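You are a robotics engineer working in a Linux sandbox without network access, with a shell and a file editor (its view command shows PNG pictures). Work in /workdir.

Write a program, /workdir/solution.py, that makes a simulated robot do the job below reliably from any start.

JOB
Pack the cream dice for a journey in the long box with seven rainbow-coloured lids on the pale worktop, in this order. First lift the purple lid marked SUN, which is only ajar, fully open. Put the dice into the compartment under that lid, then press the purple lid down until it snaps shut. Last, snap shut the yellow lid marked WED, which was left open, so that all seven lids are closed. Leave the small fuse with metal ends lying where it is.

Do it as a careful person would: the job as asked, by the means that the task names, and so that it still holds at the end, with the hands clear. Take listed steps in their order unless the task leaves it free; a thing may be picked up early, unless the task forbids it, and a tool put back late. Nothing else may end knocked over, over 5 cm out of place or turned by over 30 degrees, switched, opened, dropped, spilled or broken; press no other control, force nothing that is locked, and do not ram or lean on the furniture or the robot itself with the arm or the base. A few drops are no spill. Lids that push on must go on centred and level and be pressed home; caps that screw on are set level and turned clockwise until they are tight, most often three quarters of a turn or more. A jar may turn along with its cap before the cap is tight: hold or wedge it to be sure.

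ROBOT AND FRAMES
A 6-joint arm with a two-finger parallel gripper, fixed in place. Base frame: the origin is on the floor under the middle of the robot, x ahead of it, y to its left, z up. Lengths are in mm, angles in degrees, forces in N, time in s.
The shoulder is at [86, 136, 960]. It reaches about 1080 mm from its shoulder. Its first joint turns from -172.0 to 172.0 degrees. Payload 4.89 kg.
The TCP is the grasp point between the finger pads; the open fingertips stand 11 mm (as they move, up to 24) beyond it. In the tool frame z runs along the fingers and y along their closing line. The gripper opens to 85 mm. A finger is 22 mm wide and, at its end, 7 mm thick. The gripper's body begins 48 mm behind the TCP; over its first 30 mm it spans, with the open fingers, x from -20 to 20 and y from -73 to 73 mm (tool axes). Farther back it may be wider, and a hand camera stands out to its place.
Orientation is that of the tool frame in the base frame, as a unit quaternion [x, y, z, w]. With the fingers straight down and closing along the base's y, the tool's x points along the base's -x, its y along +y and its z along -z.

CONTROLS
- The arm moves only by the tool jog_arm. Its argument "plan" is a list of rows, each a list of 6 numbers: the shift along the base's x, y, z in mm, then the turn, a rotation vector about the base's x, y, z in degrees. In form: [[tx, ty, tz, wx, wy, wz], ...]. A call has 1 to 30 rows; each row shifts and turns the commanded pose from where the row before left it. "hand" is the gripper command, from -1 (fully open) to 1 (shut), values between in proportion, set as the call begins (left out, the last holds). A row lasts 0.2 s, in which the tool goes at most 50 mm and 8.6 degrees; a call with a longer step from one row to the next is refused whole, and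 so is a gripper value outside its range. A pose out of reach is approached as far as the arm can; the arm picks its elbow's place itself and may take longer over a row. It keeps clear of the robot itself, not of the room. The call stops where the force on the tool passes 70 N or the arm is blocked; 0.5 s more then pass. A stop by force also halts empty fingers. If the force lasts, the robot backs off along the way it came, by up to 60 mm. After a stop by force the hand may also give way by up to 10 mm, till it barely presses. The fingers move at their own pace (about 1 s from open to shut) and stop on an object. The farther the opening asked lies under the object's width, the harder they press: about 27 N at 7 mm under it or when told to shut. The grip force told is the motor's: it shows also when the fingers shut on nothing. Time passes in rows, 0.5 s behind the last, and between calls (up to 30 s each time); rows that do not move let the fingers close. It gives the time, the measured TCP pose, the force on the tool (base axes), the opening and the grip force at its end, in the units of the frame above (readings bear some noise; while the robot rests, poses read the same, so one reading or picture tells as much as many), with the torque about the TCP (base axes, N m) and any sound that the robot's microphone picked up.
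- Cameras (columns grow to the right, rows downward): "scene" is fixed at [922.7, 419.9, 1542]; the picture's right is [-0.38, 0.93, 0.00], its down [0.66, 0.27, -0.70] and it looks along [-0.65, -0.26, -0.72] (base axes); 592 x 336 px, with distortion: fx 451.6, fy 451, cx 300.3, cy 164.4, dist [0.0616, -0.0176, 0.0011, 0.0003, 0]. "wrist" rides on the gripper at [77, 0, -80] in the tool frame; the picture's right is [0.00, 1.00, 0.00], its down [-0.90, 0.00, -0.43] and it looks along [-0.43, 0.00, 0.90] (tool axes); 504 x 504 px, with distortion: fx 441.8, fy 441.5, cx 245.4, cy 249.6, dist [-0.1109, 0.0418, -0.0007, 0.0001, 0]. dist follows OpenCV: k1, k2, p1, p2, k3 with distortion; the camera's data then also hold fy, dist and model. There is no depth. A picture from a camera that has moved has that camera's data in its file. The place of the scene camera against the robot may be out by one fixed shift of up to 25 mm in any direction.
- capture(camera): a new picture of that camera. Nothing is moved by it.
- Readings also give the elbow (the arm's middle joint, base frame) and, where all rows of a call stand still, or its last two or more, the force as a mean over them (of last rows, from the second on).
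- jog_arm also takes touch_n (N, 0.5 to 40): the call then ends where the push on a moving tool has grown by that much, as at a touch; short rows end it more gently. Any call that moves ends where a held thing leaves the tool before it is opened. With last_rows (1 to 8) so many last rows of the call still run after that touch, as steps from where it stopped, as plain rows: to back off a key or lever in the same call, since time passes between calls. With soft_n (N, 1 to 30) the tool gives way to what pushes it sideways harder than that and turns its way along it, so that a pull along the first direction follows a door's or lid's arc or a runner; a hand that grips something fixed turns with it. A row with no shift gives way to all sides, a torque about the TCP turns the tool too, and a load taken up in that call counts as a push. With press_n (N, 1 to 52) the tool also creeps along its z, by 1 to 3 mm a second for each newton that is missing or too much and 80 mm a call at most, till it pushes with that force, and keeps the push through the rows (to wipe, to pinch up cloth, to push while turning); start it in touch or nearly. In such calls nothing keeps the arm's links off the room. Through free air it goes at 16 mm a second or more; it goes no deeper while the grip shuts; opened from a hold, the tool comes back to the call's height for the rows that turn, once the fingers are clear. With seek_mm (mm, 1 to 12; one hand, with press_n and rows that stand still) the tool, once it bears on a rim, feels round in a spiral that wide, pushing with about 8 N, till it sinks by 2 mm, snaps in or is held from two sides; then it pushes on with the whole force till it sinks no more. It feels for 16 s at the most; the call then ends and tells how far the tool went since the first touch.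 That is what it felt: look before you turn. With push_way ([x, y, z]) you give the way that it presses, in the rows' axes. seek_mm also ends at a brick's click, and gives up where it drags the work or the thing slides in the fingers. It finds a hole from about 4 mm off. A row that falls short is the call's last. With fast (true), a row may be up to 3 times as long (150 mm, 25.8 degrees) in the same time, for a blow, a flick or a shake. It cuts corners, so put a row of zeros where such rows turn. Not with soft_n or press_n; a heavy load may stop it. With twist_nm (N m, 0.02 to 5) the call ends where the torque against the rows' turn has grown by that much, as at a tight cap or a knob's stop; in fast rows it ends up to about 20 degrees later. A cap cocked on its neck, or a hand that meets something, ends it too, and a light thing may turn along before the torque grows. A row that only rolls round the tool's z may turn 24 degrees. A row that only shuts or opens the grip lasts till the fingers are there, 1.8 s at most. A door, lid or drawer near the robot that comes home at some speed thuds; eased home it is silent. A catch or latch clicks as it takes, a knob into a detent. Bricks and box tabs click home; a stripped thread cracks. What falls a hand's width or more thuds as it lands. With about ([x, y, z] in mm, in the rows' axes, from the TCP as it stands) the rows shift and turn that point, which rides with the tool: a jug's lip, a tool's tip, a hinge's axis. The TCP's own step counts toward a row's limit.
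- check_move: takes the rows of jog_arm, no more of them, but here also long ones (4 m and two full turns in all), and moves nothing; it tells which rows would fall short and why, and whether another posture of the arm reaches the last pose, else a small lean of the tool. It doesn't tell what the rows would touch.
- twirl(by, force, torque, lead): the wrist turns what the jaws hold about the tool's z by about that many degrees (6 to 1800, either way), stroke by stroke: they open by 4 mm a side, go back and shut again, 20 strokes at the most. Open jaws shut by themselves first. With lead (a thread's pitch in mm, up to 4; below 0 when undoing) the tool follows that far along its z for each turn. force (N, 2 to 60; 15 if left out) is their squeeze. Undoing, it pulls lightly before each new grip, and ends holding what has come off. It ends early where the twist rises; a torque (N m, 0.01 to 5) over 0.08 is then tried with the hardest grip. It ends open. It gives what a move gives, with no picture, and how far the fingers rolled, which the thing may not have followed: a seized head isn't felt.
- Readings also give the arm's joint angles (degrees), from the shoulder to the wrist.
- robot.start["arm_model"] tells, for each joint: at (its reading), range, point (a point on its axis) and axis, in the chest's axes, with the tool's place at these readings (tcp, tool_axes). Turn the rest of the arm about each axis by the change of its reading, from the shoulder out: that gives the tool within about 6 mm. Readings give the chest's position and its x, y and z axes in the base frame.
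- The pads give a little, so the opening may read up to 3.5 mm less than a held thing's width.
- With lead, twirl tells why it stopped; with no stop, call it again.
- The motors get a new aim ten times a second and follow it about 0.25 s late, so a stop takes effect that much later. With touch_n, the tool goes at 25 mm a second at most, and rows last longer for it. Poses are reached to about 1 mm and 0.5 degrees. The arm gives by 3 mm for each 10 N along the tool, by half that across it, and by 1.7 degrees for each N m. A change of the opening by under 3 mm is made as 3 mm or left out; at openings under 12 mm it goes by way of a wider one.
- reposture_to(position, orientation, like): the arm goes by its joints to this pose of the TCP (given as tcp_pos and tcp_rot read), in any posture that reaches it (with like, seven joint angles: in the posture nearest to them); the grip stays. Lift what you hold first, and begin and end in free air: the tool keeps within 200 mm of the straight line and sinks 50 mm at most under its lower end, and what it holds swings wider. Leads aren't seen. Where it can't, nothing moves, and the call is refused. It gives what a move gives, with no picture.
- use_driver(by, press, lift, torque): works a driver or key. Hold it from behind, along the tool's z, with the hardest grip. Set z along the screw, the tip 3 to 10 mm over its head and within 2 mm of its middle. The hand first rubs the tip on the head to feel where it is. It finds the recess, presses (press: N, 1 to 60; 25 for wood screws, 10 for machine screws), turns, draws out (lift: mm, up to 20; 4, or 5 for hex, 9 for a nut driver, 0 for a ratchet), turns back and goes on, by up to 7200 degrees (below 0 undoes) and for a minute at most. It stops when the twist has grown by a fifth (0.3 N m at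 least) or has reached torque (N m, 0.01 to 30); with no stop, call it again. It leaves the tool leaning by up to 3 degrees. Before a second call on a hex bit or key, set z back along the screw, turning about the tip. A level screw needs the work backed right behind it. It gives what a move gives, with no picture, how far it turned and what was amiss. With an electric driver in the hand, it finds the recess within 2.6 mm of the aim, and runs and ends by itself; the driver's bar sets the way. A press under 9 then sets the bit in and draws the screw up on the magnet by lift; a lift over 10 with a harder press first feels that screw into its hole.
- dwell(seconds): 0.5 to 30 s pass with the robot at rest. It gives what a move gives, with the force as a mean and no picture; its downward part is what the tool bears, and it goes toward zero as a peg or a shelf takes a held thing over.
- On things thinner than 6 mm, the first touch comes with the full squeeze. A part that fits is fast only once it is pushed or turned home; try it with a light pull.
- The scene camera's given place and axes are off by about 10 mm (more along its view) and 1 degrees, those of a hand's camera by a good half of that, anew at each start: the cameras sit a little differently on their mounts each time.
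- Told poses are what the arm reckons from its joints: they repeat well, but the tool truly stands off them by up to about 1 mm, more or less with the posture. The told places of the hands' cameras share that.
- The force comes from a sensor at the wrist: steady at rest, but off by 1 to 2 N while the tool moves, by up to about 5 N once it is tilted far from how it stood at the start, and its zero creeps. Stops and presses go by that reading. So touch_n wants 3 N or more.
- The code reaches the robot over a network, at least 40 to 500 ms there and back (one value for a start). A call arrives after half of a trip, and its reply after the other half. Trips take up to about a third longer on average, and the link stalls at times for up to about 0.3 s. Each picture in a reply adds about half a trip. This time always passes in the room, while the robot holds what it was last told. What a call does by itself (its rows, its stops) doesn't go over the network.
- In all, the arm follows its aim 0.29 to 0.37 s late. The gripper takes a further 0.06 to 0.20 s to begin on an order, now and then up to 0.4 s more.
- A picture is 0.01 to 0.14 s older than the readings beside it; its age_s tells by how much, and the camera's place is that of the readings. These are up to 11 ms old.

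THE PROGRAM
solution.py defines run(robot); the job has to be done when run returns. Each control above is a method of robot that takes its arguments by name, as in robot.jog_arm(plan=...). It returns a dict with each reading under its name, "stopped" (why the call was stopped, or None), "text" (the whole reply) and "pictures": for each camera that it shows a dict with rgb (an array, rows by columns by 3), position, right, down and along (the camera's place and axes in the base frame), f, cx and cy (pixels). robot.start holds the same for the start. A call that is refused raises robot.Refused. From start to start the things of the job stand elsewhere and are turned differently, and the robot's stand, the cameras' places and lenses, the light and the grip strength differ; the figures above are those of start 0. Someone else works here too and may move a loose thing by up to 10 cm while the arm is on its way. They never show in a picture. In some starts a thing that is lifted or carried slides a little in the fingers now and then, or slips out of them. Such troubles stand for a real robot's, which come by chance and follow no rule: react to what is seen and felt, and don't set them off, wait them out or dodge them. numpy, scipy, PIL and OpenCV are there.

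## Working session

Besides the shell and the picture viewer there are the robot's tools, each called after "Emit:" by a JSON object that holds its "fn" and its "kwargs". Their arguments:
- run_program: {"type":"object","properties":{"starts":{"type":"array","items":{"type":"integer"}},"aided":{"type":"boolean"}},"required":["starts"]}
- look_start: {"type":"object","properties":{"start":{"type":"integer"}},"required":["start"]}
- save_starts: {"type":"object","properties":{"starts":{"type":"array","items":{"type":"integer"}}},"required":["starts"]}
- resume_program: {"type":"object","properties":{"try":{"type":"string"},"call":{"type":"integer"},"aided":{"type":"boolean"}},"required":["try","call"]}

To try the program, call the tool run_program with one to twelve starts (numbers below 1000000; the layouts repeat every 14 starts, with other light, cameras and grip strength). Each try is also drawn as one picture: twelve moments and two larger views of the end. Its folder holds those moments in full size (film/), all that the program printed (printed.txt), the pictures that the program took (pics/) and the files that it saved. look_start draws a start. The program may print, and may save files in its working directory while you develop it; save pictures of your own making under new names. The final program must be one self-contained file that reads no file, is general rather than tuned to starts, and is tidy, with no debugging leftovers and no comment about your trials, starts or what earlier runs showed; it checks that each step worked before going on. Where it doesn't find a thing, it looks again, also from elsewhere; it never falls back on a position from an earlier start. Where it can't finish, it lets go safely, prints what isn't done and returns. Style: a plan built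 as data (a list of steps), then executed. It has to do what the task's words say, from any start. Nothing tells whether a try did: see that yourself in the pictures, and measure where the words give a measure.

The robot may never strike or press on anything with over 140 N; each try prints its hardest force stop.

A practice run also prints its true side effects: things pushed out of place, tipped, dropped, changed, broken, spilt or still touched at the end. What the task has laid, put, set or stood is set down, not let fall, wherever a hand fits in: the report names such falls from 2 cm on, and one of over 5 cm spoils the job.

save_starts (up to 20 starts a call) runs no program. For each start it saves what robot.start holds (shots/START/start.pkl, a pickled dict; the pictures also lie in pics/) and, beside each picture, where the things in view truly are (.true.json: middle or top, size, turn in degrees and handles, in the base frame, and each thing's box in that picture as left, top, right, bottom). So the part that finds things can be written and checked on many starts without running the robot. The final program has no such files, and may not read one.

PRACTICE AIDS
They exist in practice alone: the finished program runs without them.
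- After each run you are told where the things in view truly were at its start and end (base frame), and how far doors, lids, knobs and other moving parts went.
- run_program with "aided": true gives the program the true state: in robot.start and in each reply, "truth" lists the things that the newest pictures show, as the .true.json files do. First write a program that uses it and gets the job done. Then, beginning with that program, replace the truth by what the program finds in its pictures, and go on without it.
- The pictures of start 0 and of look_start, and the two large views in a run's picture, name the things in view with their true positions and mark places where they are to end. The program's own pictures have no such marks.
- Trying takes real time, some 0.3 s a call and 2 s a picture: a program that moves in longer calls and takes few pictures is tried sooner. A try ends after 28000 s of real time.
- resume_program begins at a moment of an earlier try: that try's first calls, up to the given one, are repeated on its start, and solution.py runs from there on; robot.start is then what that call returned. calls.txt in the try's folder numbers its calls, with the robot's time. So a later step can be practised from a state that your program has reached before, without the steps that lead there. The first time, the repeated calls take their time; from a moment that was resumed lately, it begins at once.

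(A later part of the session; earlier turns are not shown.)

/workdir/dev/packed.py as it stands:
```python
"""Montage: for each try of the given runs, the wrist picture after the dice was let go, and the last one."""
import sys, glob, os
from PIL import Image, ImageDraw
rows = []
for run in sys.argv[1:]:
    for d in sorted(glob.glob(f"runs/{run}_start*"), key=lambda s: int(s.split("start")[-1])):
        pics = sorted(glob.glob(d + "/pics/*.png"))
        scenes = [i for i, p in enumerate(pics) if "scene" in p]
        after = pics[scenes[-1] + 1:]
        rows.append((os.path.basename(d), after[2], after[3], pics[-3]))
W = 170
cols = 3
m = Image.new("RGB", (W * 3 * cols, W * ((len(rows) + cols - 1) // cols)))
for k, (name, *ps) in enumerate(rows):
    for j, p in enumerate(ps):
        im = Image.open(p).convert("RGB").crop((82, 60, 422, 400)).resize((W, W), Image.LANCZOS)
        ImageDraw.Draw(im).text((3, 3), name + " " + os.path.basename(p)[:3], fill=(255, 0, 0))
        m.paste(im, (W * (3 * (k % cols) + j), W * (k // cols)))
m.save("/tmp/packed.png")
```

View /tmp/packed.png

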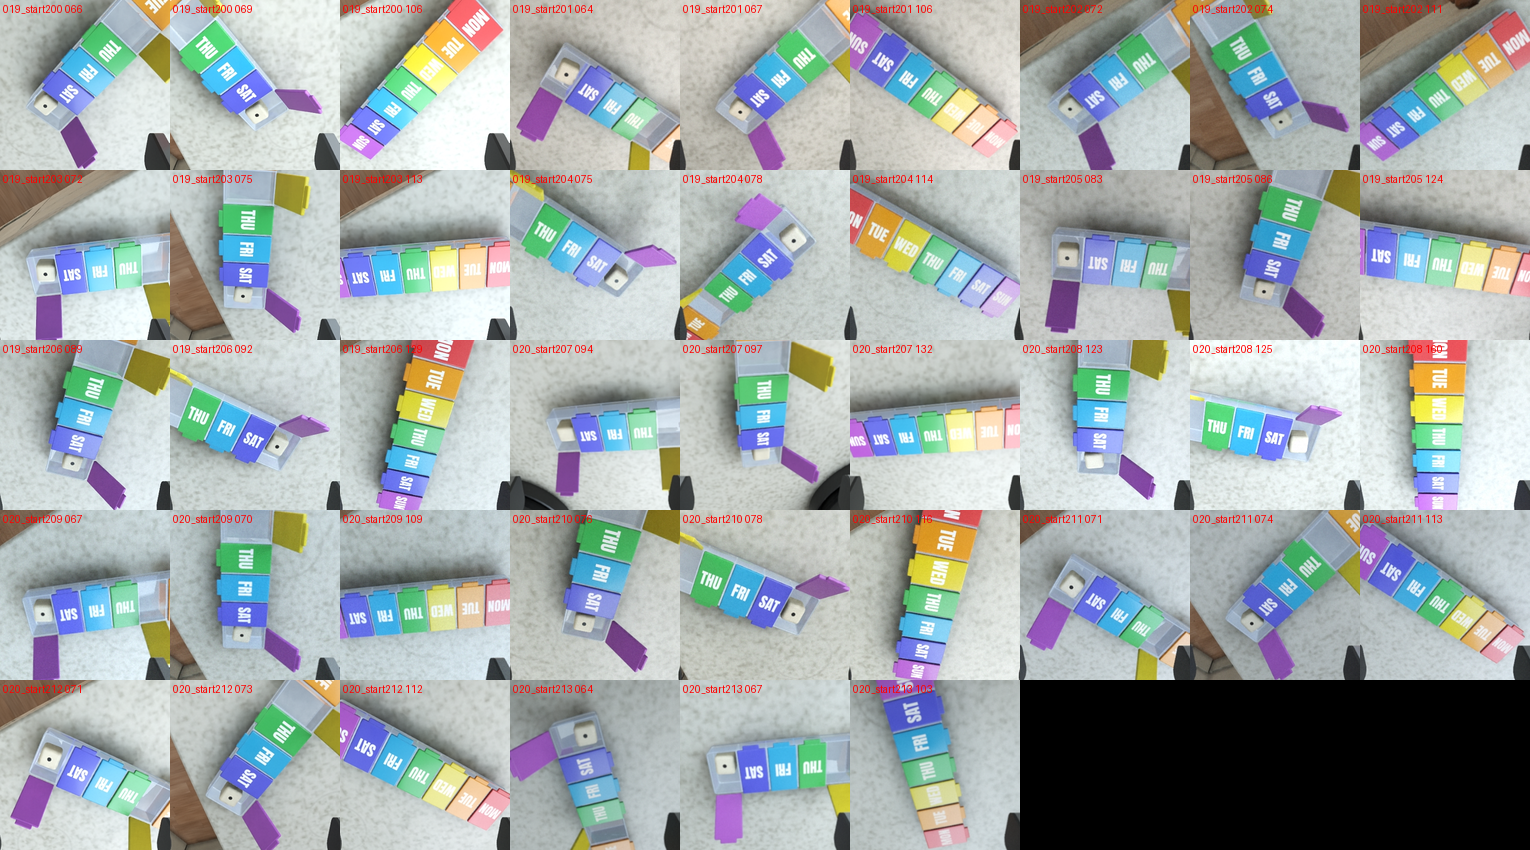

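View /tmp/slips.png

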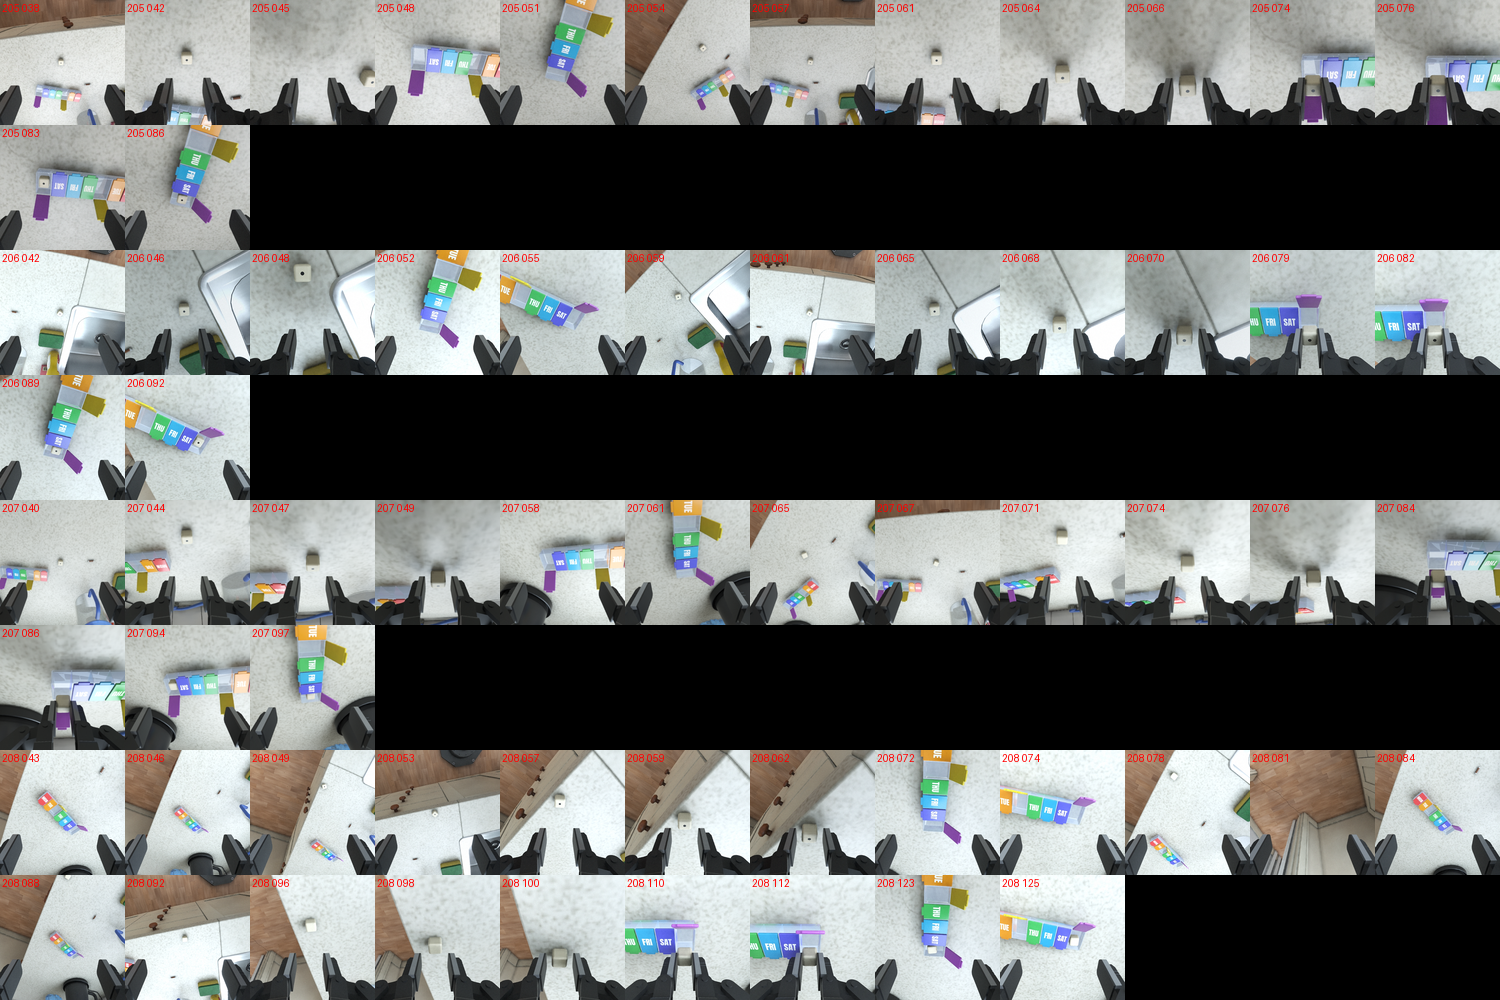

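Emit:
{"fn": "run_program", "kwargs": {"starts": [31411,52717,77003,90125,123456,250009,333338,480021,601234,777781]}}

```text
start 31411: the program ran to its end; ended at 161 s after 91 calls; force stops 0; side effects: none; picture: runs/021_start31411/film.png
truly, at the start (base frame, mm): morning pill box Sunday lid middle [615.0, 581.0, 947.0], turned to 35.0 degrees (shut 0.0, open 125.0); wooden dice middle [515.0, 465.0, 919.0], turned -98.0 degrees; pill box top [614.0, 577.0, 912.0], turned -18.0 degrees; morning pill box Wednesday lid middle [525.0, 638.0, 954.0], turned to 110.0 degrees (shut 0.0, open 125.0)
truly, at the end (base frame, mm): morning pill box Sunday lid middle [615.0, 578.0, 934.0], turned to -0.0 degrees (shut 0.0, open 125.0); pill box top [615.0, 579.0, 912.0], turned -18.0 degrees; morning pill box Wednesday lid middle [516.0, 610.0, 934.0], turned to -0.0 degrees (shut 0.0, open 125.0); filter jug funnel middle [420.0, 800.0, 1065.0], turned -90.0 degrees; morning pill box Thursday lid middle [540.0, 602.0, 934.0], turned to -0.0 degrees (shut 0.0, open 125.0); morning pill box Tuesday lid middle [491.0, 618.0, 934.0], turned to -0.0 degrees (shut 0.0, open 125.0); morning pill box Friday lid middle [565.0, 594.0, 934.0], turned to -0.0 degrees (shut 0.0, open 125.0); morning pill box Monday lid middle [466.0, 626.0, 934.0], turned to -0.0 degrees (shut 0.0, open 125.0); morning pill box Saturday lid middle [590.0, 586.0, 934.0], turned to -0.0 degrees (shut 0.0, open 125.0); morning pill box middle [541.0, 603.0, 921.0], turned -18.0 degrees; thirteen amp fuse middle [420.0, 580.0, 913.0], turned -90.0 degrees; filter jug middle [420.0, 772.0, 985.0], turned -90.0 degrees; washing-up sponge middle [270.0, 670.0, 926.0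]; washing-up liquid middle [245.0, 780.0, 1022.0], turned -90.0 degrees; kettle lid middle [905.0, 766.0, 1125.0], turned to -0.0 degrees (shut 0.0, open 82.0)
truly, parts that move: morning pill box Sunday lid turns from 0 (shut) to 125 (open) degrees: 35 at the start, -0 to 125 on the way, -0 at the end; morning pill box Wednesday lid turns from 0 (shut) to 125 (open) degrees: 110 at the start, -0 to 110.1 on the way, -0 at the end; morning pill box Tuesday lid turns from 0 (shut) to 125 (open) degrees: -0 at the start, -0 to -0 on the way, -0 at the end; morning pill box Monday lid turns from 0 (shut) to 125 (open) degrees: -0 at the start, -0 to -0 on the way, -0 at the end; morning pill box Thursday lid turns from 0 (shut) to 125 (open) degrees: -0 at the start, -0 to -0 on the way, -0 at the end; morning pill box Friday lid turns from 0 (shut) to 125 (open) degrees: -0 at the start, -0 to -0 on the way, -0 at the end; morning pill box Saturday lid turns from 0 (shut) to 125 (open) degrees: -0 at the start, -0 to -0 on the way, -0 at the end; kettle lid turns from 0 (shut) to 82 (open) degrees: -0 at the start, -0 to -0 on the way, -0 at the end
Done: find the box and its lids.
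Done: lift the SUN lid fully open.
Done: put the dice into the SUN compartment.
Done: snap the SUN lid shut.
Done: snap the WED lid shut.
Done: see that all seven lids are shut.

start 52717: the program ran to its end; ended at 179 s after 94 calls; force stops 0; side effects: none; picture: runs/021_start52717/film.png
truly, at the start (base frame, mm): morning pill box Sunday lid middle [673.0, 353.0, 947.0], turned to 35.0 degrees (shut 0.0, open 125.0); wooden dice middle [525.0, 498.0, 919.0], turned -123.0 degrees; pill box top [672.0, 350.0, 912.0], turned -22.0 degrees; morning pill box Wednesday lid middle [587.0, 417.0, 954.0], turned to 110.0 degrees (shut 0.0, open 125.0)
truly, at the end (base frame, mm): morning pill box Sunday lid middle [672.0, 350.0, 934.0], turned to -0.0 degrees (shut 0.0, open 125.0); pill box top [673.0, 351.0, 912.0], turned -22.0 degrees; morning pill box Wednesday lid middle [576.0, 389.0, 934.0], turned to -0.0 degrees (shut 0.0, open 125.0); morning pill box Thursday lid middle [600.0, 380.0, 934.0], turned to -0.0 degrees (shut 0.0, open 125.0); morning pill box Tuesday lid middle [552.0, 399.0, 934.0], turned to -0.0 degrees (shut 0.0, open 125.0); morning pill box Friday lid middle [624.0, 370.0, 934.0], turned to -0.0 degrees (shut 0.0, open 125.0); morning pill box Monday lid middle [528.0, 409.0, 934.0], turned to -0.0 degrees (shut 0.0, open 125.0); morning pill box Saturday lid middle [648.0, 360.0, 934.0], turned to -0.0 degrees (shut 0.0, open 125.0); morning pill box middle [600.0, 380.0, 921.0], turned -22.0 degrees; thirteen amp fuse middle [470.0, 530.0, 913.0], turned -90.0 degrees; filter jug funnel middle [470.0, 750.0, 1065.0], turned -90.0 degrees; filter jug middle [470.0, 722.0, 985.0], turned -90.0 degrees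; washing-up sponge middle [320.0, 620.0, 926.0]; kitchen drawer unit top drawer middle [520.0, 569.0, 772.0], slid to 0.0 (shut 0.0, open 500.0)
truly, parts that move: morning pill box Sunday lid turns from 0 (shut) to 125 (open) degrees: 35 at the start, -0 to 125 on the way, -0 at the end; morning pill box Wednesday lid turns from 0 (shut) to 125 (open) degrees: 110 at the start, -0 to 110.1 on the way, -0 at the end; morning pill box Tuesday lid turns from 0 (shut) to 125 (open) degrees: -0 at the start, -0 to -0 on the way, -0 at the end; morning pill box Monday lid turns from 0 (shut) to 125 (open) degrees: -0 at the start, -0 to -0 on the way, -0 at the end; morning pill box Thursday lid turns from 0 (shut) to 125 (open) degrees: -0 at the start, -0 to -0 on the way, -0 at the end; morning pill box Friday lid turns from 0 (shut) to 125 (open) degrees: -0 at the start, -0 to -0 on the way, -0 at the end; morning pill box Saturday lid turns from 0 (shut) to 125 (open) degrees: -0 at the start, -0 to -0 on the way, -0 at the end; kitchen drawer unit top drawer slides from 0 (shut) to 500 (open) mm: 0 at the start, 0 to 0 on the way, 0 at the end
Done: find the box and its lids.
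Done: lift the SUN lid fully open.
Done: put the dice into the SUN compartment.
Done: snap the SUN lid shut.
Done: snap the WED lid shut.
Done: see that all seven lids are shut.

start 77003: the program ran to its end; ended at 216 s after 102 calls; force stops 0; side effects: none; picture: runs/021_start77003/film.png
truly, at the start (base frame, mm): morning pill box Sunday lid middle [666.0, 491.0, 947.0], turned to 35.0 degrees (shut 0.0, open 125.0); wooden dice middle [372.0, 587.0, 919.0], turned 29.0 degrees; pill box top [663.0, 491.0, 912.0], turned -94.0 degrees; morning pill box Wednesday lid middle [699.0, 593.0, 954.0], turned to 110.0 degrees (shut 0.0, open 125.0); thirteen amp fuse middle [470.0, 580.0, 913.0], turned -90.0 degrees; washing-up sponge middle [320.0, 670.0, 926.0]; morning pill box Saturday lid middle [664.0, 517.0, 934.0], turned to -0.0 degrees (shut 0.0, open 125.0); morning pill box Friday lid middle [665.0, 543.0, 934.0], turned to -0.0 degrees (shut 0.0, open 125.0); morning pill box Thursday lid middle [667.0, 569.0, 934.0], turned to -0.0 degrees (shut 0.0, open 125.0); morning pill box middle [668.0, 569.0, 921.0], turned -94.0 degrees; filter jug funnel middle [470.0, 800.0, 1065.0], turned -90.0 degrees; washing-up liquid middle [295.0, 780.0, 1022.0], turned -90.0 degrees; morning pill box Tuesday lid middle [671.0, 621.0, 934.0], turned to -0.0 degrees (shut 0.0, open 125.0); filter jug middle [470.0, 772.0, 985.0], turned -90.0 degrees; morning pill box Monday lid middle [672.0, 647.0, 934.0], turned to -0.0 degrees (shut 0.0, open 125.0)
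truly, at the end (base frame, mm): morning pill box Sunday lid middle [664.0, 491.0, 934.0], turned to -0.0 degrees (shut 0.0, open 125.0); pill box top [665.0, 491.0, 912.0], turned -93.0 degrees; morning pill box Wednesday lid middle [670.0, 595.0, 934.0], turned to -0.0 degrees (shut 0.0, open 125.0); morning pill box Friday lid middle [667.0, 543.0, 934.0], turned to -0.0 degrees (shut 0.0, open 125.0); morning pill box Thursday lid middle [668.0, 569.0, 934.0], turned to -0.0 degrees (shut 0.0, open 125.0); morning pill box Saturday lid middle [665.0, 517.0, 934.0], turned to -0.0 degrees (shut 0.0, open 125.0); morning pill box Tuesday lid middle [671.0, 621.0, 934.0], turned to -0.0 degrees (shut 0.0, open 125.0); morning pill box middle [669.0, 569.0, 921.0], turned -93.0 degrees; morning pill box Monday lid middle [672.0, 646.0, 934.0], turned to -0.0 degrees (shut 0.0, open 125.0); thirteen amp fuse middle [470.0, 580.0, 913.0], turned -90.0 degrees; filter jug funnel middle [470.0, 800.0, 1065.0], turned -90.0 degrees; filter jug middle [470.0, 772.0, 985.0], turned -90.0 degrees; kitchen drawer unit top drawer middle [520.0, 619.0, 772.0], slid to 0.0 (shut 0.0, open 500.0); kettle middle [946.0, 792.0, 1024.0], turned 110.0 degrees; washing-up sponge middle [320.0, 670.0, 926.0]
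truly, parts that move: morning pill box Sunday lid turns from 0 (shut) to 125 (open) degrees: 35 at the start, -0 to 125 on the way, -0 at the end; morning pill box Wednesday lid turns from 0 (shut) to 125 (open) degrees: 110 at the start, -0 to 110.1 on the way, -0 at the end; morning pill box Saturday lid turns from 0 (shut) to 125 (open) degrees: -0 at the start, -0 to -0 on the way, -0 at the end; morning pill box Friday lid turns from 0 (shut) to 125 (open) degrees: -0 at the start, -0 to -0 on the way, -0 at the end; morning pill box Thursday lid turns from 0 (shut) to 125 (open) degrees: -0 at the start, -0 to -0 on the way, -0 at the end; morning pill box Tuesday lid turns from 0 (shut) to 125 (open) degrees: -0 at the start, -0 to -0 on the way, -0 at the end; morning pill box Monday lid turns from 0 (shut) to 125 (open) degrees: -0 at the start, -0 to -0 on the way, -0 at the end; kitchen drawer unit top drawer slides from 0 (shut) to 500 (open) mm: 0 at the start, 0 to 0 on the way, 0 at the end
Done: find the box and its lids.
Done: lift the SUN lid fully open.
Trouble: the dice isn't where it was.
Done: put the dice into the SUN compartment.
Done: snap the SUN lid shut.
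Done: snap the WED lid shut.
Done: see that all seven lids are shut.

start 90125: the program ran to its end; ended at 180 s after 94 calls; force stops 0; side effects: none; picture: runs/021_start90125/film.png
truly, at the start (base frame, mm): morning pill box Sunday lid middle [673.0, 353.0, 947.0], turned to 35.0 degrees (shut 0.0, open 125.0); wooden dice middle [525.0, 498.0, 919.0], turned -123.0 degrees; pill box top [672.0, 350.0, 912.0], turned -22.0 degrees; morning pill box Wednesday lid middle [587.0, 417.0, 954.0], turned to 110.0 degrees (shut 0.0, open 125.0); morning pill box Monday lid middle [528.0, 409.0, 934.0], turned to -0.0 degrees (shut 0.0, open 125.0); morning pill box Tuesday lid middle [552.0, 399.0, 934.0], turned to -0.0 degrees (shut 0.0, open 125.0); thirteen amp fuse middle [470.0, 530.0, 913.0], turned -90.0 degrees; morning pill box Thursday lid middle [600.0, 379.0, 934.0], turned to -0.0 degrees (shut 0.0, open 125.0); morning pill box middle [600.0, 380.0, 921.0], turned -22.0 degrees; washing-up sponge middle [320.0, 620.0, 926.0]; morning pill box Friday lid middle [624.0, 369.0, 934.0], turned to -0.0 degrees (shut 0.0, open 125.0); morning pill box Saturday lid middle [648.0, 359.0, 934.0], turned to -0.0 degrees (shut 0.0, open 125.0); washing-up liquid middle [295.0, 730.0, 1022.0], turned -90.0 degrees; filter jug funnel middle [470.0, 750.0, 1065.0], turned -90.0 degrees; filter jug middle [470.0, 722.0, 985.0], turned -90.0 degrees
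truly, at the end (base frame, mm): morning pill box Sunday lid middle [673.0, 351.0, 934.0], turned to -0.0 degrees (shut 0.0, open 125.0); wooden dice middle [670.0, 350.0, 923.0], turned -109.0 degrees; pill box top [673.0, 352.0, 912.0], turned -22.0 degrees; morning pill box Wednesday lid middle [576.0, 389.0, 934.0], turned to -0.0 degrees (shut 0.0, open 125.0); morning pill box Thursday lid middle [600.0, 380.0, 934.0], turned to -0.0 degrees (shut 0.0, open 125.0); morning pill box Tuesday lid middle [552.0, 399.0, 934.0], turned to -0.0 degrees (shut 0.0, open 125.0); morning pill box Friday lid middle [625.0, 370.0, 934.0], turned to -0.0 degrees (shut 0.0, open 125.0); morning pill box Monday lid middle [528.0, 409.0, 934.0], turned to -0.0 degrees (shut 0.0, open 125.0); morning pill box Saturday lid middle [649.0, 361.0, 934.0], turned to -0.0 degrees (shut 0.0, open 125.0); morning pill box middle [601.0, 381.0, 921.0], turned -22.0 degrees; thirteen amp fuse middle [470.0, 530.0, 913.0], turned -90.0 degrees; filter jug funnel middle [470.0, 750.0, 1065.0], turned -90.0 degrees; filter jug middle [470.0, 722.0, 985.0], turned -90.0 degrees; washing-up sponge middle [320.0, 620.0, 926.0]; kitchen drawer unit top drawer middle [520.0, 569.0, 772.0], slid to 0.0 (shut 0.0, open 500.0)
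truly, parts that move: morning pill box Sunday lid turns from 0 (shut) to 125 (open) degrees: 35 at the start, -0 to 125 on the way, -0 at the end; morning pill box Wednesday lid turns from 0 (shut) to 125 (open) degrees: 110 at the start, -0 to 110.1 on the way, -0 at the end; morning pill box Monday lid turns from 0 (shut) to 125 (open) degrees: -0 at the start, -0 to -0 on the way, -0 at the end; morning pill box Tuesday lid turns from 0 (shut) to 125 (open) degrees: -0 at the start, -0 to -0 on the way, -0 at the end; morning pill box Thursday lid turns from 0 (shut) to 125 (open) degrees: -0 at the start, -0 to -0 on the way, -0 at the end; morning pill box Friday lid turns from 0 (shut) to 125 (open) degrees: -0 at the start, -0 to -0 on the way, -0 at the end; morning pill box Saturday lid turns from 0 (shut) to 125 (open) degrees: -0 at the start, -0 to -0 on the way, -0 at the end; kitchen drawer unit top drawer slides from 0 (shut) to 500 (open) mm: 0 at the start, 0 to 0 on the way, 0 at the end
Done: find the box and its lids.
Done: lift the SUN lid fully open.
Done: put the dice into the SUN compartment.
Done: snap the SUN lid shut.
Done: snap the WED lid shut.
Done: see that all seven lids are shut.

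start 123456: the program ran to its end; ended at 232 s after 117 calls; force stops 0; side effects: none; picture: runs/021_start123456/film.png
truly, at the start (base frame, mm): morning pill box Sunday lid middle [689.0, 424.0, 947.0], turned to 35.0 degrees (shut 0.0, open 125.0); wooden dice middle [404.0, 558.0, 919.0], turned 137.0 degrees; pill box top [690.0, 421.0, 912.0], turned 22.0 degrees; morning pill box Wednesday lid middle [583.0, 409.0, 954.0], turned to 110.0 degrees (shut 0.0, open 125.0); kitchen sink tap spout middle [56.0, 847.0, 1182.0], turned to 0.0 degrees (shut 0.0, open 60.0); washing-up liquid middle [345.0, 730.0, 1022.0], turned -90.0 degrees; washing-up sponge middle [370.0, 620.0, 926.0]
truly, at the end (base frame, mm): morning pill box Sunday lid middle [691.0, 421.0, 934.0], turned to -0.0 degrees (shut 0.0, open 125.0); pill box top [690.0, 422.0, 912.0], turned 22.0 degrees; morning pill box Wednesday lid middle [594.0, 382.0, 934.0], turned to -0.0 degrees (shut 0.0, open 125.0); morning pill box Tuesday lid middle [570.0, 372.0, 934.0], turned to -0.0 degrees (shut 0.0, open 125.0); morning pill box Thursday lid middle [618.0, 392.0, 934.0], turned to -0.0 degrees (shut 0.0, open 125.0); morning pill box Monday lid middle [546.0, 362.0, 934.0], turned to -0.0 degrees (shut 0.0, open 125.0); morning pill box Friday lid middle [642.0, 402.0, 934.0], turned to -0.0 degrees (shut 0.0, open 125.0); morning pill box Saturday lid middle [666.0, 412.0, 934.0], turned to -0.0 degrees (shut 0.0, open 125.0); morning pill box middle [618.0, 393.0, 921.0], turned 22.0 degrees; thirteen amp fuse middle [520.0, 530.0, 913.0], turned -90.0 degrees; filter jug funnel middle [520.0, 750.0, 1065.0], turned -90.0 degrees; filter jug middle [520.0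, 722.0, 985.0], turned -90.0 degrees; washing-up sponge middle [370.0, 620.0, 926.0]
truly, parts that move: morning pill box Sunday lid turns from 0 (shut) to 125 (open) degrees: 35 at the start, -0 to 125 on the way, -0 at the end; morning pill box Wednesday lid turns from 0 (shut) to 125 (open) degrees: 110 at the start, -0 to 110.1 on the way, -0 at the end; kitchen sink tap spout turns from 0 (shut) to 60 (open) degrees: 0 at the start, 0 to 0 on the way, 0 at the end; morning pill box Monday lid turns from 0 (shut) to 125 (open) degrees: -0 at the start, -0 to -0 on the way, -0 at the end; morning pill box Tuesday lid turns from 0 (shut) to 125 (open) degrees: -0 at the start, -0 to -0 on the way, -0 at the end; morning pill box Thursday lid turns from 0 (shut) to 125 (open) degrees: -0 at the start, -0 to -0 on the way, -0 at the end; morning pill box Friday lid turns from 0 (shut) to 125 (open) degrees: -0 at the start, -0 to -0 on the way, -0 at the end; morning pill box Saturday lid turns from 0 (shut) to 125 (open) degrees: -0 at the start, -0 to -0 on the way, -0 at the end
Done: find the box and its lids.
Done: lift the SUN lid fully open.
Trouble: a move ended early (stopped in row 13: the held thing left the tool; the commanded pose is now the measured one).
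Done: put the dice into the SUN compartment.
Done: snap the SUN lid shut.
Done: snap the WED lid shut.
Done: see that all seven lids are shut.

start 250009: the program ran to its end; ended at 161 s after 96 calls; force stops 0; side effects: none; picture: runs/021_start250009/film.png
truly, at the start (base frame, mm): morning pill box Sunday lid middle [804.0, 610.0, 947.0], turned to 35.0 degrees (shut 0.0, open 125.0); wooden dice middle [585.0, 579.0, 919.0], turned 170.0 degrees; pill box top [803.0, 607.0, 912.0], turned -8.0 degrees; morning pill box Wednesday lid middle [704.0, 649.0, 954.0], turned to 110.0 degrees (shut 0.0, open 125.0); thirteen amp fuse middle [470.0, 580.0, 913.0], turned -90.0 degrees
truly, at the end (base frame, mm): morning pill box Sunday lid middle [803.0, 606.0, 934.0], turned to -0.0 degrees (shut 0.0, open 125.0); pill box top [804.0, 606.0, 912.0], turned -8.0 degrees; morning pill box Wednesday lid middle [700.0, 619.0, 934.0], turned to -0.0 degrees (shut 0.0, open 125.0); morning pill box Tuesday lid middle [675.0, 623.0, 934.0], turned to -0.0 degrees (shut 0.0, open 125.0); morning pill box Monday lid middle [649.0, 626.0, 934.0], turned to -0.0 degrees (shut 0.0, open 125.0); morning pill box Thursday lid middle [726.0, 616.0, 934.0], turned to -0.0 degrees (shut 0.0, open 125.0); morning pill box Friday lid middle [752.0, 612.0, 934.0], turned to -0.0 degrees (shut 0.0, open 125.0); morning pill box Saturday lid middle [778.0, 609.0, 934.0], turned to -0.0 degrees (shut 0.0, open 125.0); morning pill box middle [726.0, 617.0, 921.0], turned -8.0 degrees; filter jug funnel middle [470.0, 800.0, 1065.0], turned -90.0 degrees; kettle lid middle [955.0, 766.0, 1125.0], turned to -0.0 degrees (shut 0.0, open 82.0); thirteen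 amp fuse middle [470.0, 580.0, 913.0], turned -90.0 degrees; filter jug middle [470.0, 772.0, 985.0], turned -90.0 degrees; kettle middle [946.0, 792.0, 1024.0], turned 110.0 degrees; kettle base middle [956.0, 763.0, 921.0], turned 110.0 degrees; kitchen drawer unit top drawer middle [520.0, 619.0, 772.0], slid to 0.0 (shut 0.0, open 500.0)
truly, parts that move: morning pill box Sunday lid turns from 0 (shut) to 125 (open) degrees: 35 at the start, -0 to 125 on the way, -0 at the end; morning pill box Wednesday lid turns from 0 (shut) to 125 (open) degrees: 110 at the start, -0 to 110.1 on the way, -0 at the end; morning pill box Monday lid turns from 0 (shut) to 125 (open) degrees: -0 at the start, -0 to -0 on the way, -0 at the end; morning pill box Tuesday lid turns from 0 (shut) to 125 (open) degrees: -0 at the start, -0 to -0 on the way, -0 at the end; morning pill box Thursday lid turns from 0 (shut) to 125 (open) degrees: -0 at the start, -0 to -0 on the way, -0 at the end; morning pill box Friday lid turns from 0 (shut) to 125 (open) degrees: -0 at the start, -0 to -0 on the way, -0 at the end; morning pill box Saturday lid turns from 0 (shut) to 125 (open) degrees: -0 at the start, -0 to -0 on the way, -0 at the end; kettle lid turns from 0 (shut) to 82 (open) degrees: -0 at the start, -0 to -0 on the way, -0 at the end
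Done: find the box and its lids.
Done: lift the SUN lid fully open.
Done: put the dice into the SUN compartment.
Done: snap the SUN lid shut.
Done: snap the WED lid shut.
Done: see that all seven lids are shut.

start 333338: the program ran to its end; ended at 213 s after 99 calls; force stops 0; side effects: none; picture: runs/021_start333338/film.png
truly, at the start (base frame, mm): morning pill box Sunday lid middle [742.0, 552.0, 947.0], turned to 35.0 degrees (shut 0.0, open 125.0); wooden dice middle [387.0, 328.0, 919.0], turned -53.0 degrees; pill box top [746.0, 551.0, 912.0], turned 65.0 degrees; morning pill box Wednesday lid middle [676.0, 469.0, 954.0], turned to 110.0 degrees (shut 0.0, open 125.0); washing-up liquid middle [345.0, 730.0, 1022.0], turned -90.0 degrees; washing-up sponge middle [370.0, 620.0, 926.0]; kitchen sink tap spout middle [56.0, 847.0, 1182.0], turned to 0.0 degrees (shut 0.0, open 60.0); filter jug funnel middle [520.0, 750.0, 1065.0], turned -90.0 degrees; thirteen amp fuse middle [520.0, 530.0, 913.0], turned -90.0 degrees; box of fruit tea middle [360.0, 850.0, 970.0], turned -85.0 degrees; filter jug middle [520.0, 722.0, 985.0], turned -90.0 degrees
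truly, at the end (base frame, mm): morning pill box Sunday lid middle [745.0, 551.0, 934.0], turned to -0.0 degrees (shut 0.0, open 125.0); pill box top [744.0, 552.0, 912.0], turned 66.0 degrees; morning pill box Wednesday lid middle [703.0, 456.0, 934.0], turned to -0.0 degrees (shut 0.0, open 125.0); morning pill box Thursday lid middle [713.0, 480.0, 934.0], turned to -0.0 degrees (shut 0.0, open 125.0); morning pill box Tuesday lid middle [692.0, 433.0, 934.0], turned to -0.0 degrees (shut 0.0, open 125.0); morning pill box Friday lid middle [724.0, 504.0, 934.0], turned to -0.0 degrees (shut 0.0, open 125.0); morning pill box Monday lid middle [681.0, 409.0, 934.0], turned to -0.0 degrees (shut 0.0, open 125.0); morning pill box Saturday lid middle [734.0, 528.0, 934.0], turned to -0.0 degrees (shut 0.0, open 125.0); morning pill box middle [712.0, 481.0, 921.0], turned 66.0 degrees; thirteen amp fuse middle [520.0, 530.0, 913.0], turned -90.0 degrees; filter jug funnel middle [520.0, 750.0, 1065.0], turned -90.0 degrees; filter jug middle [520.0, 722.0, 985.0], turned -90.0 degrees; washing-up sponge middle [370.0, 620.0, 926.0]; kitchen drawer unit top drawer middle [570.0, 569.0, 772.0], slid to 0.0 (shut 0.0, open 500.0); kettle middle [995.0, 743.0, 1024.0], turned 110.0 degrees
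truly, parts that move: morning pill box Sunday lid turns from 0 (shut) to 125 (open) degrees: 35 at the start, -0 to 125 on the way, -0 at the end; morning pill box Wednesday lid turns from 0 (shut) to 125 (open) degrees: 110 at the start, -0 to 110.1 on the way, -0 at the end; kitchen sink tap spout turns from 0 (shut) to 60 (open) degrees: 0 at the start, 0 to 0 on the way, 0 at the end; morning pill box Monday lid turns from 0 (shut) to 125 (open) degrees: -0 at the start, -0 to -0 on the way, -0 at the end; morning pill box Tuesday lid turns from 0 (shut) to 125 (open) degrees: -0 at the start, -0 to -0 on the way, -0 at the end; morning pill box Thursday lid turns from 0 (shut) to 125 (open) degrees: -0 at the start, -0 to -0 on the way, -0 at the end; morning pill box Friday lid turns from 0 (shut) to 125 (open) degrees: -0 at the start, -0 to -0 on the way, -0 at the end; morning pill box Saturday lid turns from 0 (shut) to 125 (open) degrees: -0 at the start, -0 to -0 on the way, -0 at the end
Done: find the box and its lids.
Done: lift the SUN lid fully open.
Done: put the dice into the SUN compartment.
Done: snap the SUN lid shut.
Done: snap the WED lid shut.
Done: see that all seven lids are shut.

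start 480021: the program ran to its end; ended at 179 s after 96 calls; force stops 0; side effects: none; picture: runs/021_start480021/film.png
truly, at the start (base frame, mm): morning pill box Sunday lid middle [666.0, 491.0, 947.0], turned to 35.0 degrees (shut 0.0, open 125.0); wooden dice middle [372.0, 587.0, 919.0], turned 29.0 degrees; pill box top [663.0, 491.0, 912.0], turned -94.0 degrees; morning pill box Wednesday lid middle [699.0, 593.0, 954.0], turned to 110.0 degrees (shut 0.0, open 125.0); thirteen amp fuse middle [470.0, 580.0, 913.0], turned -90.0 degrees; washing-up sponge middle [320.0, 670.0, 926.0]; washing-up liquid middle [295.0, 780.0, 1022.0], turned -90.0 degrees; filter jug funnel middle [470.0, 800.0, 1065.0], turned -90.0 degrees; morning pill box Saturday lid middle [664.0, 517.0, 934.0], turned to -0.0 degrees (shut 0.0, open 125.0); filter jug middle [470.0, 772.0, 985.0], turned -90.0 degrees; morning pill box Friday lid middle [665.0, 543.0, 934.0], turned to -0.0 degrees (shut 0.0, open 125.0); morning pill box Thursday lid middle [667.0, 569.0, 934.0], turned to -0.0 degrees (shut 0.0, open 125.0)
truly, at the end (base frame, mm): morning pill box Sunday lid middle [664.0, 491.0, 934.0], turned to -0.0 degrees (shut 0.0, open 125.0); pill box top [665.0, 491.0, 912.0], turned -93.0 degrees; morning pill box Wednesday lid middle [670.0, 594.0, 934.0], turned to -0.0 degrees (shut 0.0, open 125.0); morning pill box Friday lid middle [667.0, 543.0, 934.0], turned to -0.0 degrees (shut 0.0, open 125.0); morning pill box Thursday lid middle [668.0, 569.0, 934.0], turned to -0.0 degrees (shut 0.0, open 125.0); morning pill box Saturday lid middle [666.0, 517.0, 934.0], turned to -0.0 degrees (shut 0.0, open 125.0); morning pill box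 Tuesday lid middle [671.0, 620.0, 934.0], turned to -0.0 degrees (shut 0.0, open 125.0); morning pill box middle [669.0, 568.0, 921.0], turned -93.0 degrees; morning pill box Monday lid middle [673.0, 646.0, 934.0], turned to -0.0 degrees (shut 0.0, open 125.0); thirteen amp fuse middle [470.0, 580.0, 913.0], turned -90.0 degrees; filter jug funnel middle [470.0, 800.0, 1065.0], turned -90.0 degrees; filter jug middle [470.0, 772.0, 985.0], turned -90.0 degrees; kettle middle [946.0, 792.0, 1024.0], turned 110.0 degrees; washing-up sponge middle [320.0, 670.0, 926.0]
truly, parts that move: morning pill box Sunday lid turns from 0 (shut) to 125 (open) degrees: 35 at the start, -0 to 125 on the way, -0 at the end; morning pill box Wednesday lid turns from 0 (shut) to 125 (open) degrees: 110 at the start, -0 to 110.1 on the way, -0 at the end; morning pill box Saturday lid turns from 0 (shut) to 125 (open) degrees: -0 at the start, -0 to -0 on the way, -0 at the end; morning pill box Friday lid turns from 0 (shut) to 125 (open) degrees: -0 at the start, -0 to -0 on the way, -0 at the end; morning pill box Thursday lid turns from 0 (shut) to 125 (open) degrees: -0 at the start, -0 to -0 on the way, -0 at the end; morning pill box Tuesday lid turns from 0 (shut) to 125 (open) degrees: -0 at the start, -0 to -0 on the way, -0 at the end; morning pill box Monday lid turns from 0 (shut) to 125 (open) degrees: -0 at the start, -0 to -0 on the way, -0 at the end
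Done: find the box and its lids.
Done: lift the SUN lid fully open.
Done: put the dice into the SUN compartment.
Done: snap the SUN lid shut.
Done: snap the WED lid shut.
Done: see that all seven lids are shut.

start 601234: the program ran to its end; ended at 196 s after 95 calls; force stops 0; side effects: none; picture: runs/021_start601234/film.png
truly, at the start (base frame, mm): morning pill box Sunday lid middle [689.0, 424.0, 947.0], turned to 35.0 degrees (shut 0.0, open 125.0); wooden dice middle [404.0, 558.0, 919.0], turned 137.0 degrees; pill box top [690.0, 421.0, 912.0], turned 22.0 degrees; morning pill box Wednesday lid middle [583.0, 409.0, 954.0], turned to 110.0 degrees (shut 0.0, open 125.0); morning pill box Monday lid middle [546.0, 362.0, 934.0], turned to -0.0 degrees (shut 0.0, open 125.0); morning pill box Tuesday lid middle [570.0, 372.0, 934.0], turned to -0.0 degrees (shut 0.0, open 125.0); morning pill box Thursday lid middle [618.0, 391.0, 934.0], turned to -0.0 degrees (shut 0.0, open 125.0); thirteen amp fuse middle [520.0, 530.0, 913.0], turned -90.0 degrees; washing-up sponge middle [370.0, 620.0, 926.0]; morning pill box middle [618.0, 392.0, 921.0], turned 22.0 degrees; morning pill box Friday lid middle [643.0, 401.0, 934.0], turned to -0.0 degrees (shut 0.0, open 125.0); morning pill box Saturday lid middle [667.0, 410.0, 934.0], turned to -0.0 degrees (shut 0.0, open 125.0)
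truly, at the end (base frame, mm): morning pill box Sunday lid middle [690.0, 422.0, 934.0], turned to -0.0 degrees (shut 0.0, open 125.0); pill box top [690.0, 422.0, 912.0], turned 22.0 degrees; morning pill box Wednesday lid middle [594.0, 382.0, 934.0], turned to -0.0 degrees (shut 0.0, open 125.0); morning pill box Tuesday lid middle [570.0, 372.0, 934.0], turned to -0.0 degrees (shut 0.0, open 125.0); morning pill box Thursday lid middle [618.0, 392.0, 934.0], turned to -0.0 degrees (shut 0.0, open 125.0); morning pill box Monday lid middle [546.0, 362.0, 934.0], turned to -0.0 degrees (shut 0.0, open 125.0); morning pill box Friday lid middle [642.0, 402.0, 934.0], turned to -0.0 degrees (shut 0.0, open 125.0); morning pill box Saturday lid middle [666.0, 412.0, 934.0], turned to -0.0 degrees (shut 0.0, open 125.0); morning pill box middle [618.0, 393.0, 921.0], turned 22.0 degrees; thirteen amp fuse middle [520.0, 530.0, 913.0], turned -90.0 degrees; filter jug funnel middle [520.0, 750.0, 1065.0], turned -90.0 degrees; filter jug middle [520.0, 722.0, 985.0], turned -90.0 degrees; washing-up sponge middle [370.0, 620.0, 926.0]
truly, parts that move: morning pill box Sunday lid turns from 0 (shut) to 125 (open) degrees: 35 at the start, -0 to 125 on the way, -0 at the end; morning pill box Wednesday lid turns from 0 (shut) to 125 (open) degrees: 110 at the start, -0 to 110.1 on the way, -0 at the end; morning pill box Monday lid turns from 0 (shut) to 125 (open) degrees: -0 at the start, -0 to -0 on the way, -0 at the end; morning pill box Tuesday lid turns from 0 (shut) to 125 (open) degrees: -0 at the start, -0 to -0 on the way, -0 at the end; morning pill box Thursday lid turns from 0 (shut) to 125 (open) degrees: -0 at the start, -0 to -0 on the way, -0 at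 the end; morning pill box Friday lid turns from 0 (shut) to 125 (open) degrees: -0 at the start, -0 to -0 on the way, -0 at the end; morning pill box Saturday lid turns from 0 (shut) to 125 (open) degrees: -0 at the start, -0 to -0 on the way, -0 at the end; kitchen drawer unit top drawer slides from 0 (shut) to 500 (open) mm: 0 at the start, 0 to 0 on the way, 0 at the end
Done: find the box and its lids.
Done: lift the SUN lid fully open.
Done: put the dice into the SUN compartment.
Done: snap the SUN lid shut.
Done: snap the WED lid shut.
Done: see that all seven lids are shut.

start 777781: the program ran to its end; ended at 191 s after 94 calls; force stops 0; side effects: none; picture: runs/021_start777781/film.png
truly, at the start (base frame, mm): morning pill box Sunday lid middle [804.0, 610.0, 947.0], turned to 35.0 degrees (shut 0.0, open 125.0); wooden dice middle [585.0, 579.0, 919.0], turned 170.0 degrees; pill box top [803.0, 607.0, 912.0], turned -8.0 degrees; morning pill box Wednesday lid middle [704.0, 649.0, 954.0], turned to 110.0 degrees (shut 0.0, open 125.0)
truly, at the end (base frame, mm): morning pill box Sunday lid middle [804.0, 607.0, 934.0], turned to -0.0 degrees (shut 0.0, open 125.0); pill box top [804.0, 608.0, 912.0], turned -7.0 degrees; morning pill box Wednesday lid middle [701.0, 620.0, 934.0], turned to -0.0 degrees (shut 0.0, open 125.0); morning pill box Tuesday lid middle [675.0, 623.0, 934.0], turned to -0.0 degrees (shut 0.0, open 125.0); morning pill box Monday lid middle [649.0, 626.0, 934.0], turned to -0.0 degrees (shut 0.0, open 125.0); morning pill box Thursday lid middle [726.0, 617.0, 934.0], turned to -0.0 degrees (shut 0.0, open 125.0); morning pill box Friday lid middle [752.0, 614.0, 934.0], turned to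 -0.0 degrees (shut 0.0, open 125.0); morning pill box Saturday lid middle [778.0, 611.0, 934.0], turned to -0.0 degrees (shut 0.0, open 125.0); morning pill box middle [727.0, 618.0, 921.0], turned -7.0 degrees; kettle lid middle [955.0, 766.0, 1125.0], turned to -0.0 degrees (shut 0.0, open 82.0); filter jug funnel middle [470.0, 800.0, 1065.0], turned -90.0 degrees; thirteen amp fuse middle [470.0, 580.0, 913.0], turned -90.0 degrees; filter jug middle [470.0, 772.0, 985.0], turned -90.0 degrees; kettle middle [946.0, 792.0, 1024.0], turned 110.0 degrees
truly, parts that move: morning pill box Sunday lid turns from 0 (shut) to 125 (open) degrees: 35 at the start, -0 to 125 on the way, -0 at the end; morning pill box Wednesday lid turns from 0 (shut) to 125 (open) degrees: 110 at the start, -0 to 110.1 on the way, -0 at the end; morning pill box Monday lid turns from 0 (shut) to 125 (open) degrees: -0 at the start, -0 to -0 on the way, -0 at the end; morning pill box Tuesday lid turns from 0 (shut) to 125 (open) degrees: -0 at the start, -0 to -0 on the way, -0 at the end; morning pill box Thursday lid turns from 0 (shut) to 125 (open) degrees: -0 at the start, -0 to -0 on the way, -0 at the end; morning pill box Friday lid turns from 0 (shut) to 125 (open) degrees: -0 at the start, -0 to -0 on the way, -0 at the end; morning pill box Saturday lid turns from 0 (shut) to 125 (open) degrees: -0 at the start, -0 to -0 on the way, -0 at the end; kettle lid turns from 0 (shut) to 82 (open) degrees: -0 at the start, -0 to -0 on the way, -0 at the end
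Done: find the box and its lids.
Done: lift the SUN lid fully open.
Done: put the dice into the SUN compartment.
Done: snap the SUN lid shut.
Done: snap the WED lid shut.
Done: see that all seven lids are shut.
```

```bash
cd /workdir; python3 dev/packed.py 021; md5sum solution.py runs/021_start777781/solution.py runs/019_start200/solution.py; grep -c Trouble runs/019_*/printed.txt runs/020_*/printed.txt runs/021_*/printed.txt | grep -v ":0"; grep -l "Not done" runs/019_*/printed.txt runs/02[01]_*/printed.txt
```

```text
ee05a951495eead096e7a01013dc847c  solution.py
ee05a951495eead096e7a01013dc847c  runs/021_start777781/solution.py
ee05a951495eead096e7a01013dc847c  runs/019_start200/solution.py
runs/019_start205/printed.txt:1
runs/019_start206/printed.txt:1
runs/020_start207/printed.txt:1
runs/020_start208/printed.txt:1
runs/021_start123456/printed.txt:1
runs/021_start77003/printed.txt:1
```

View /tmp/packed.png

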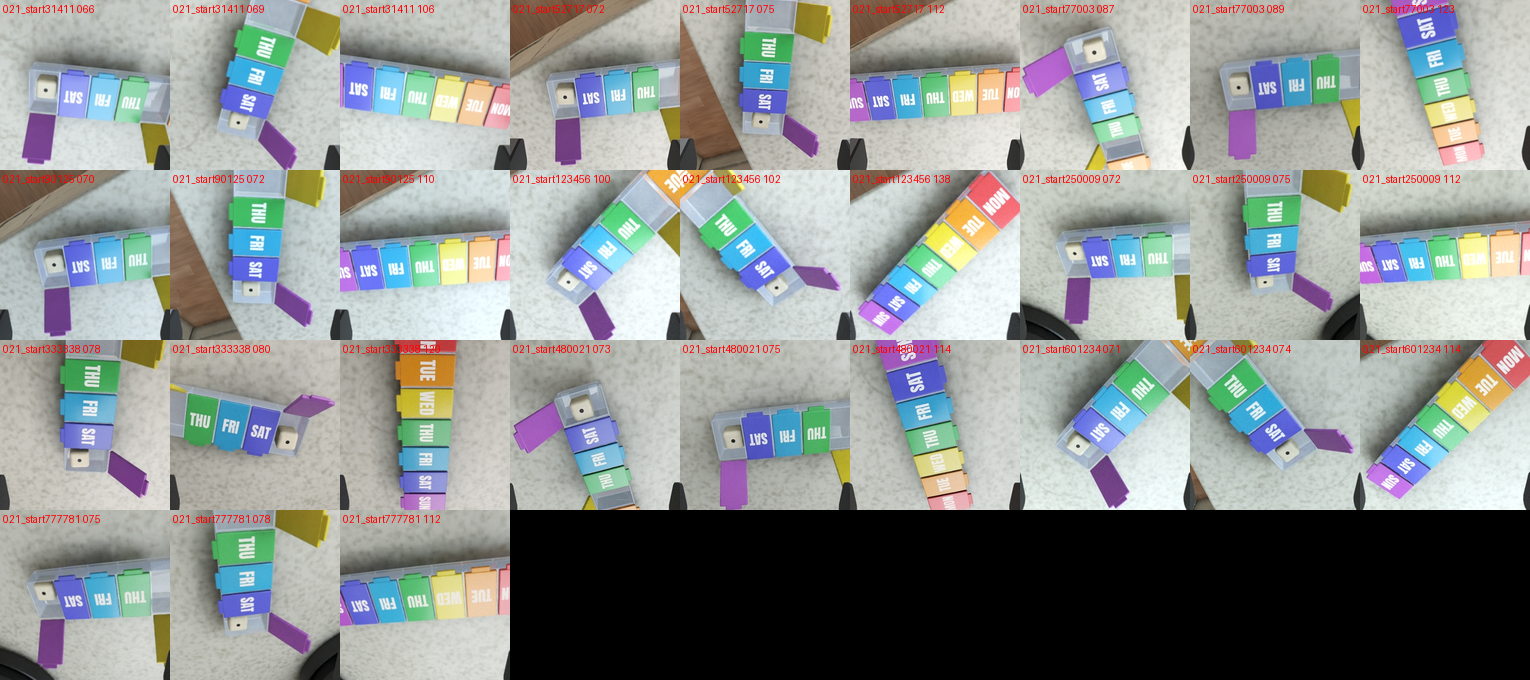

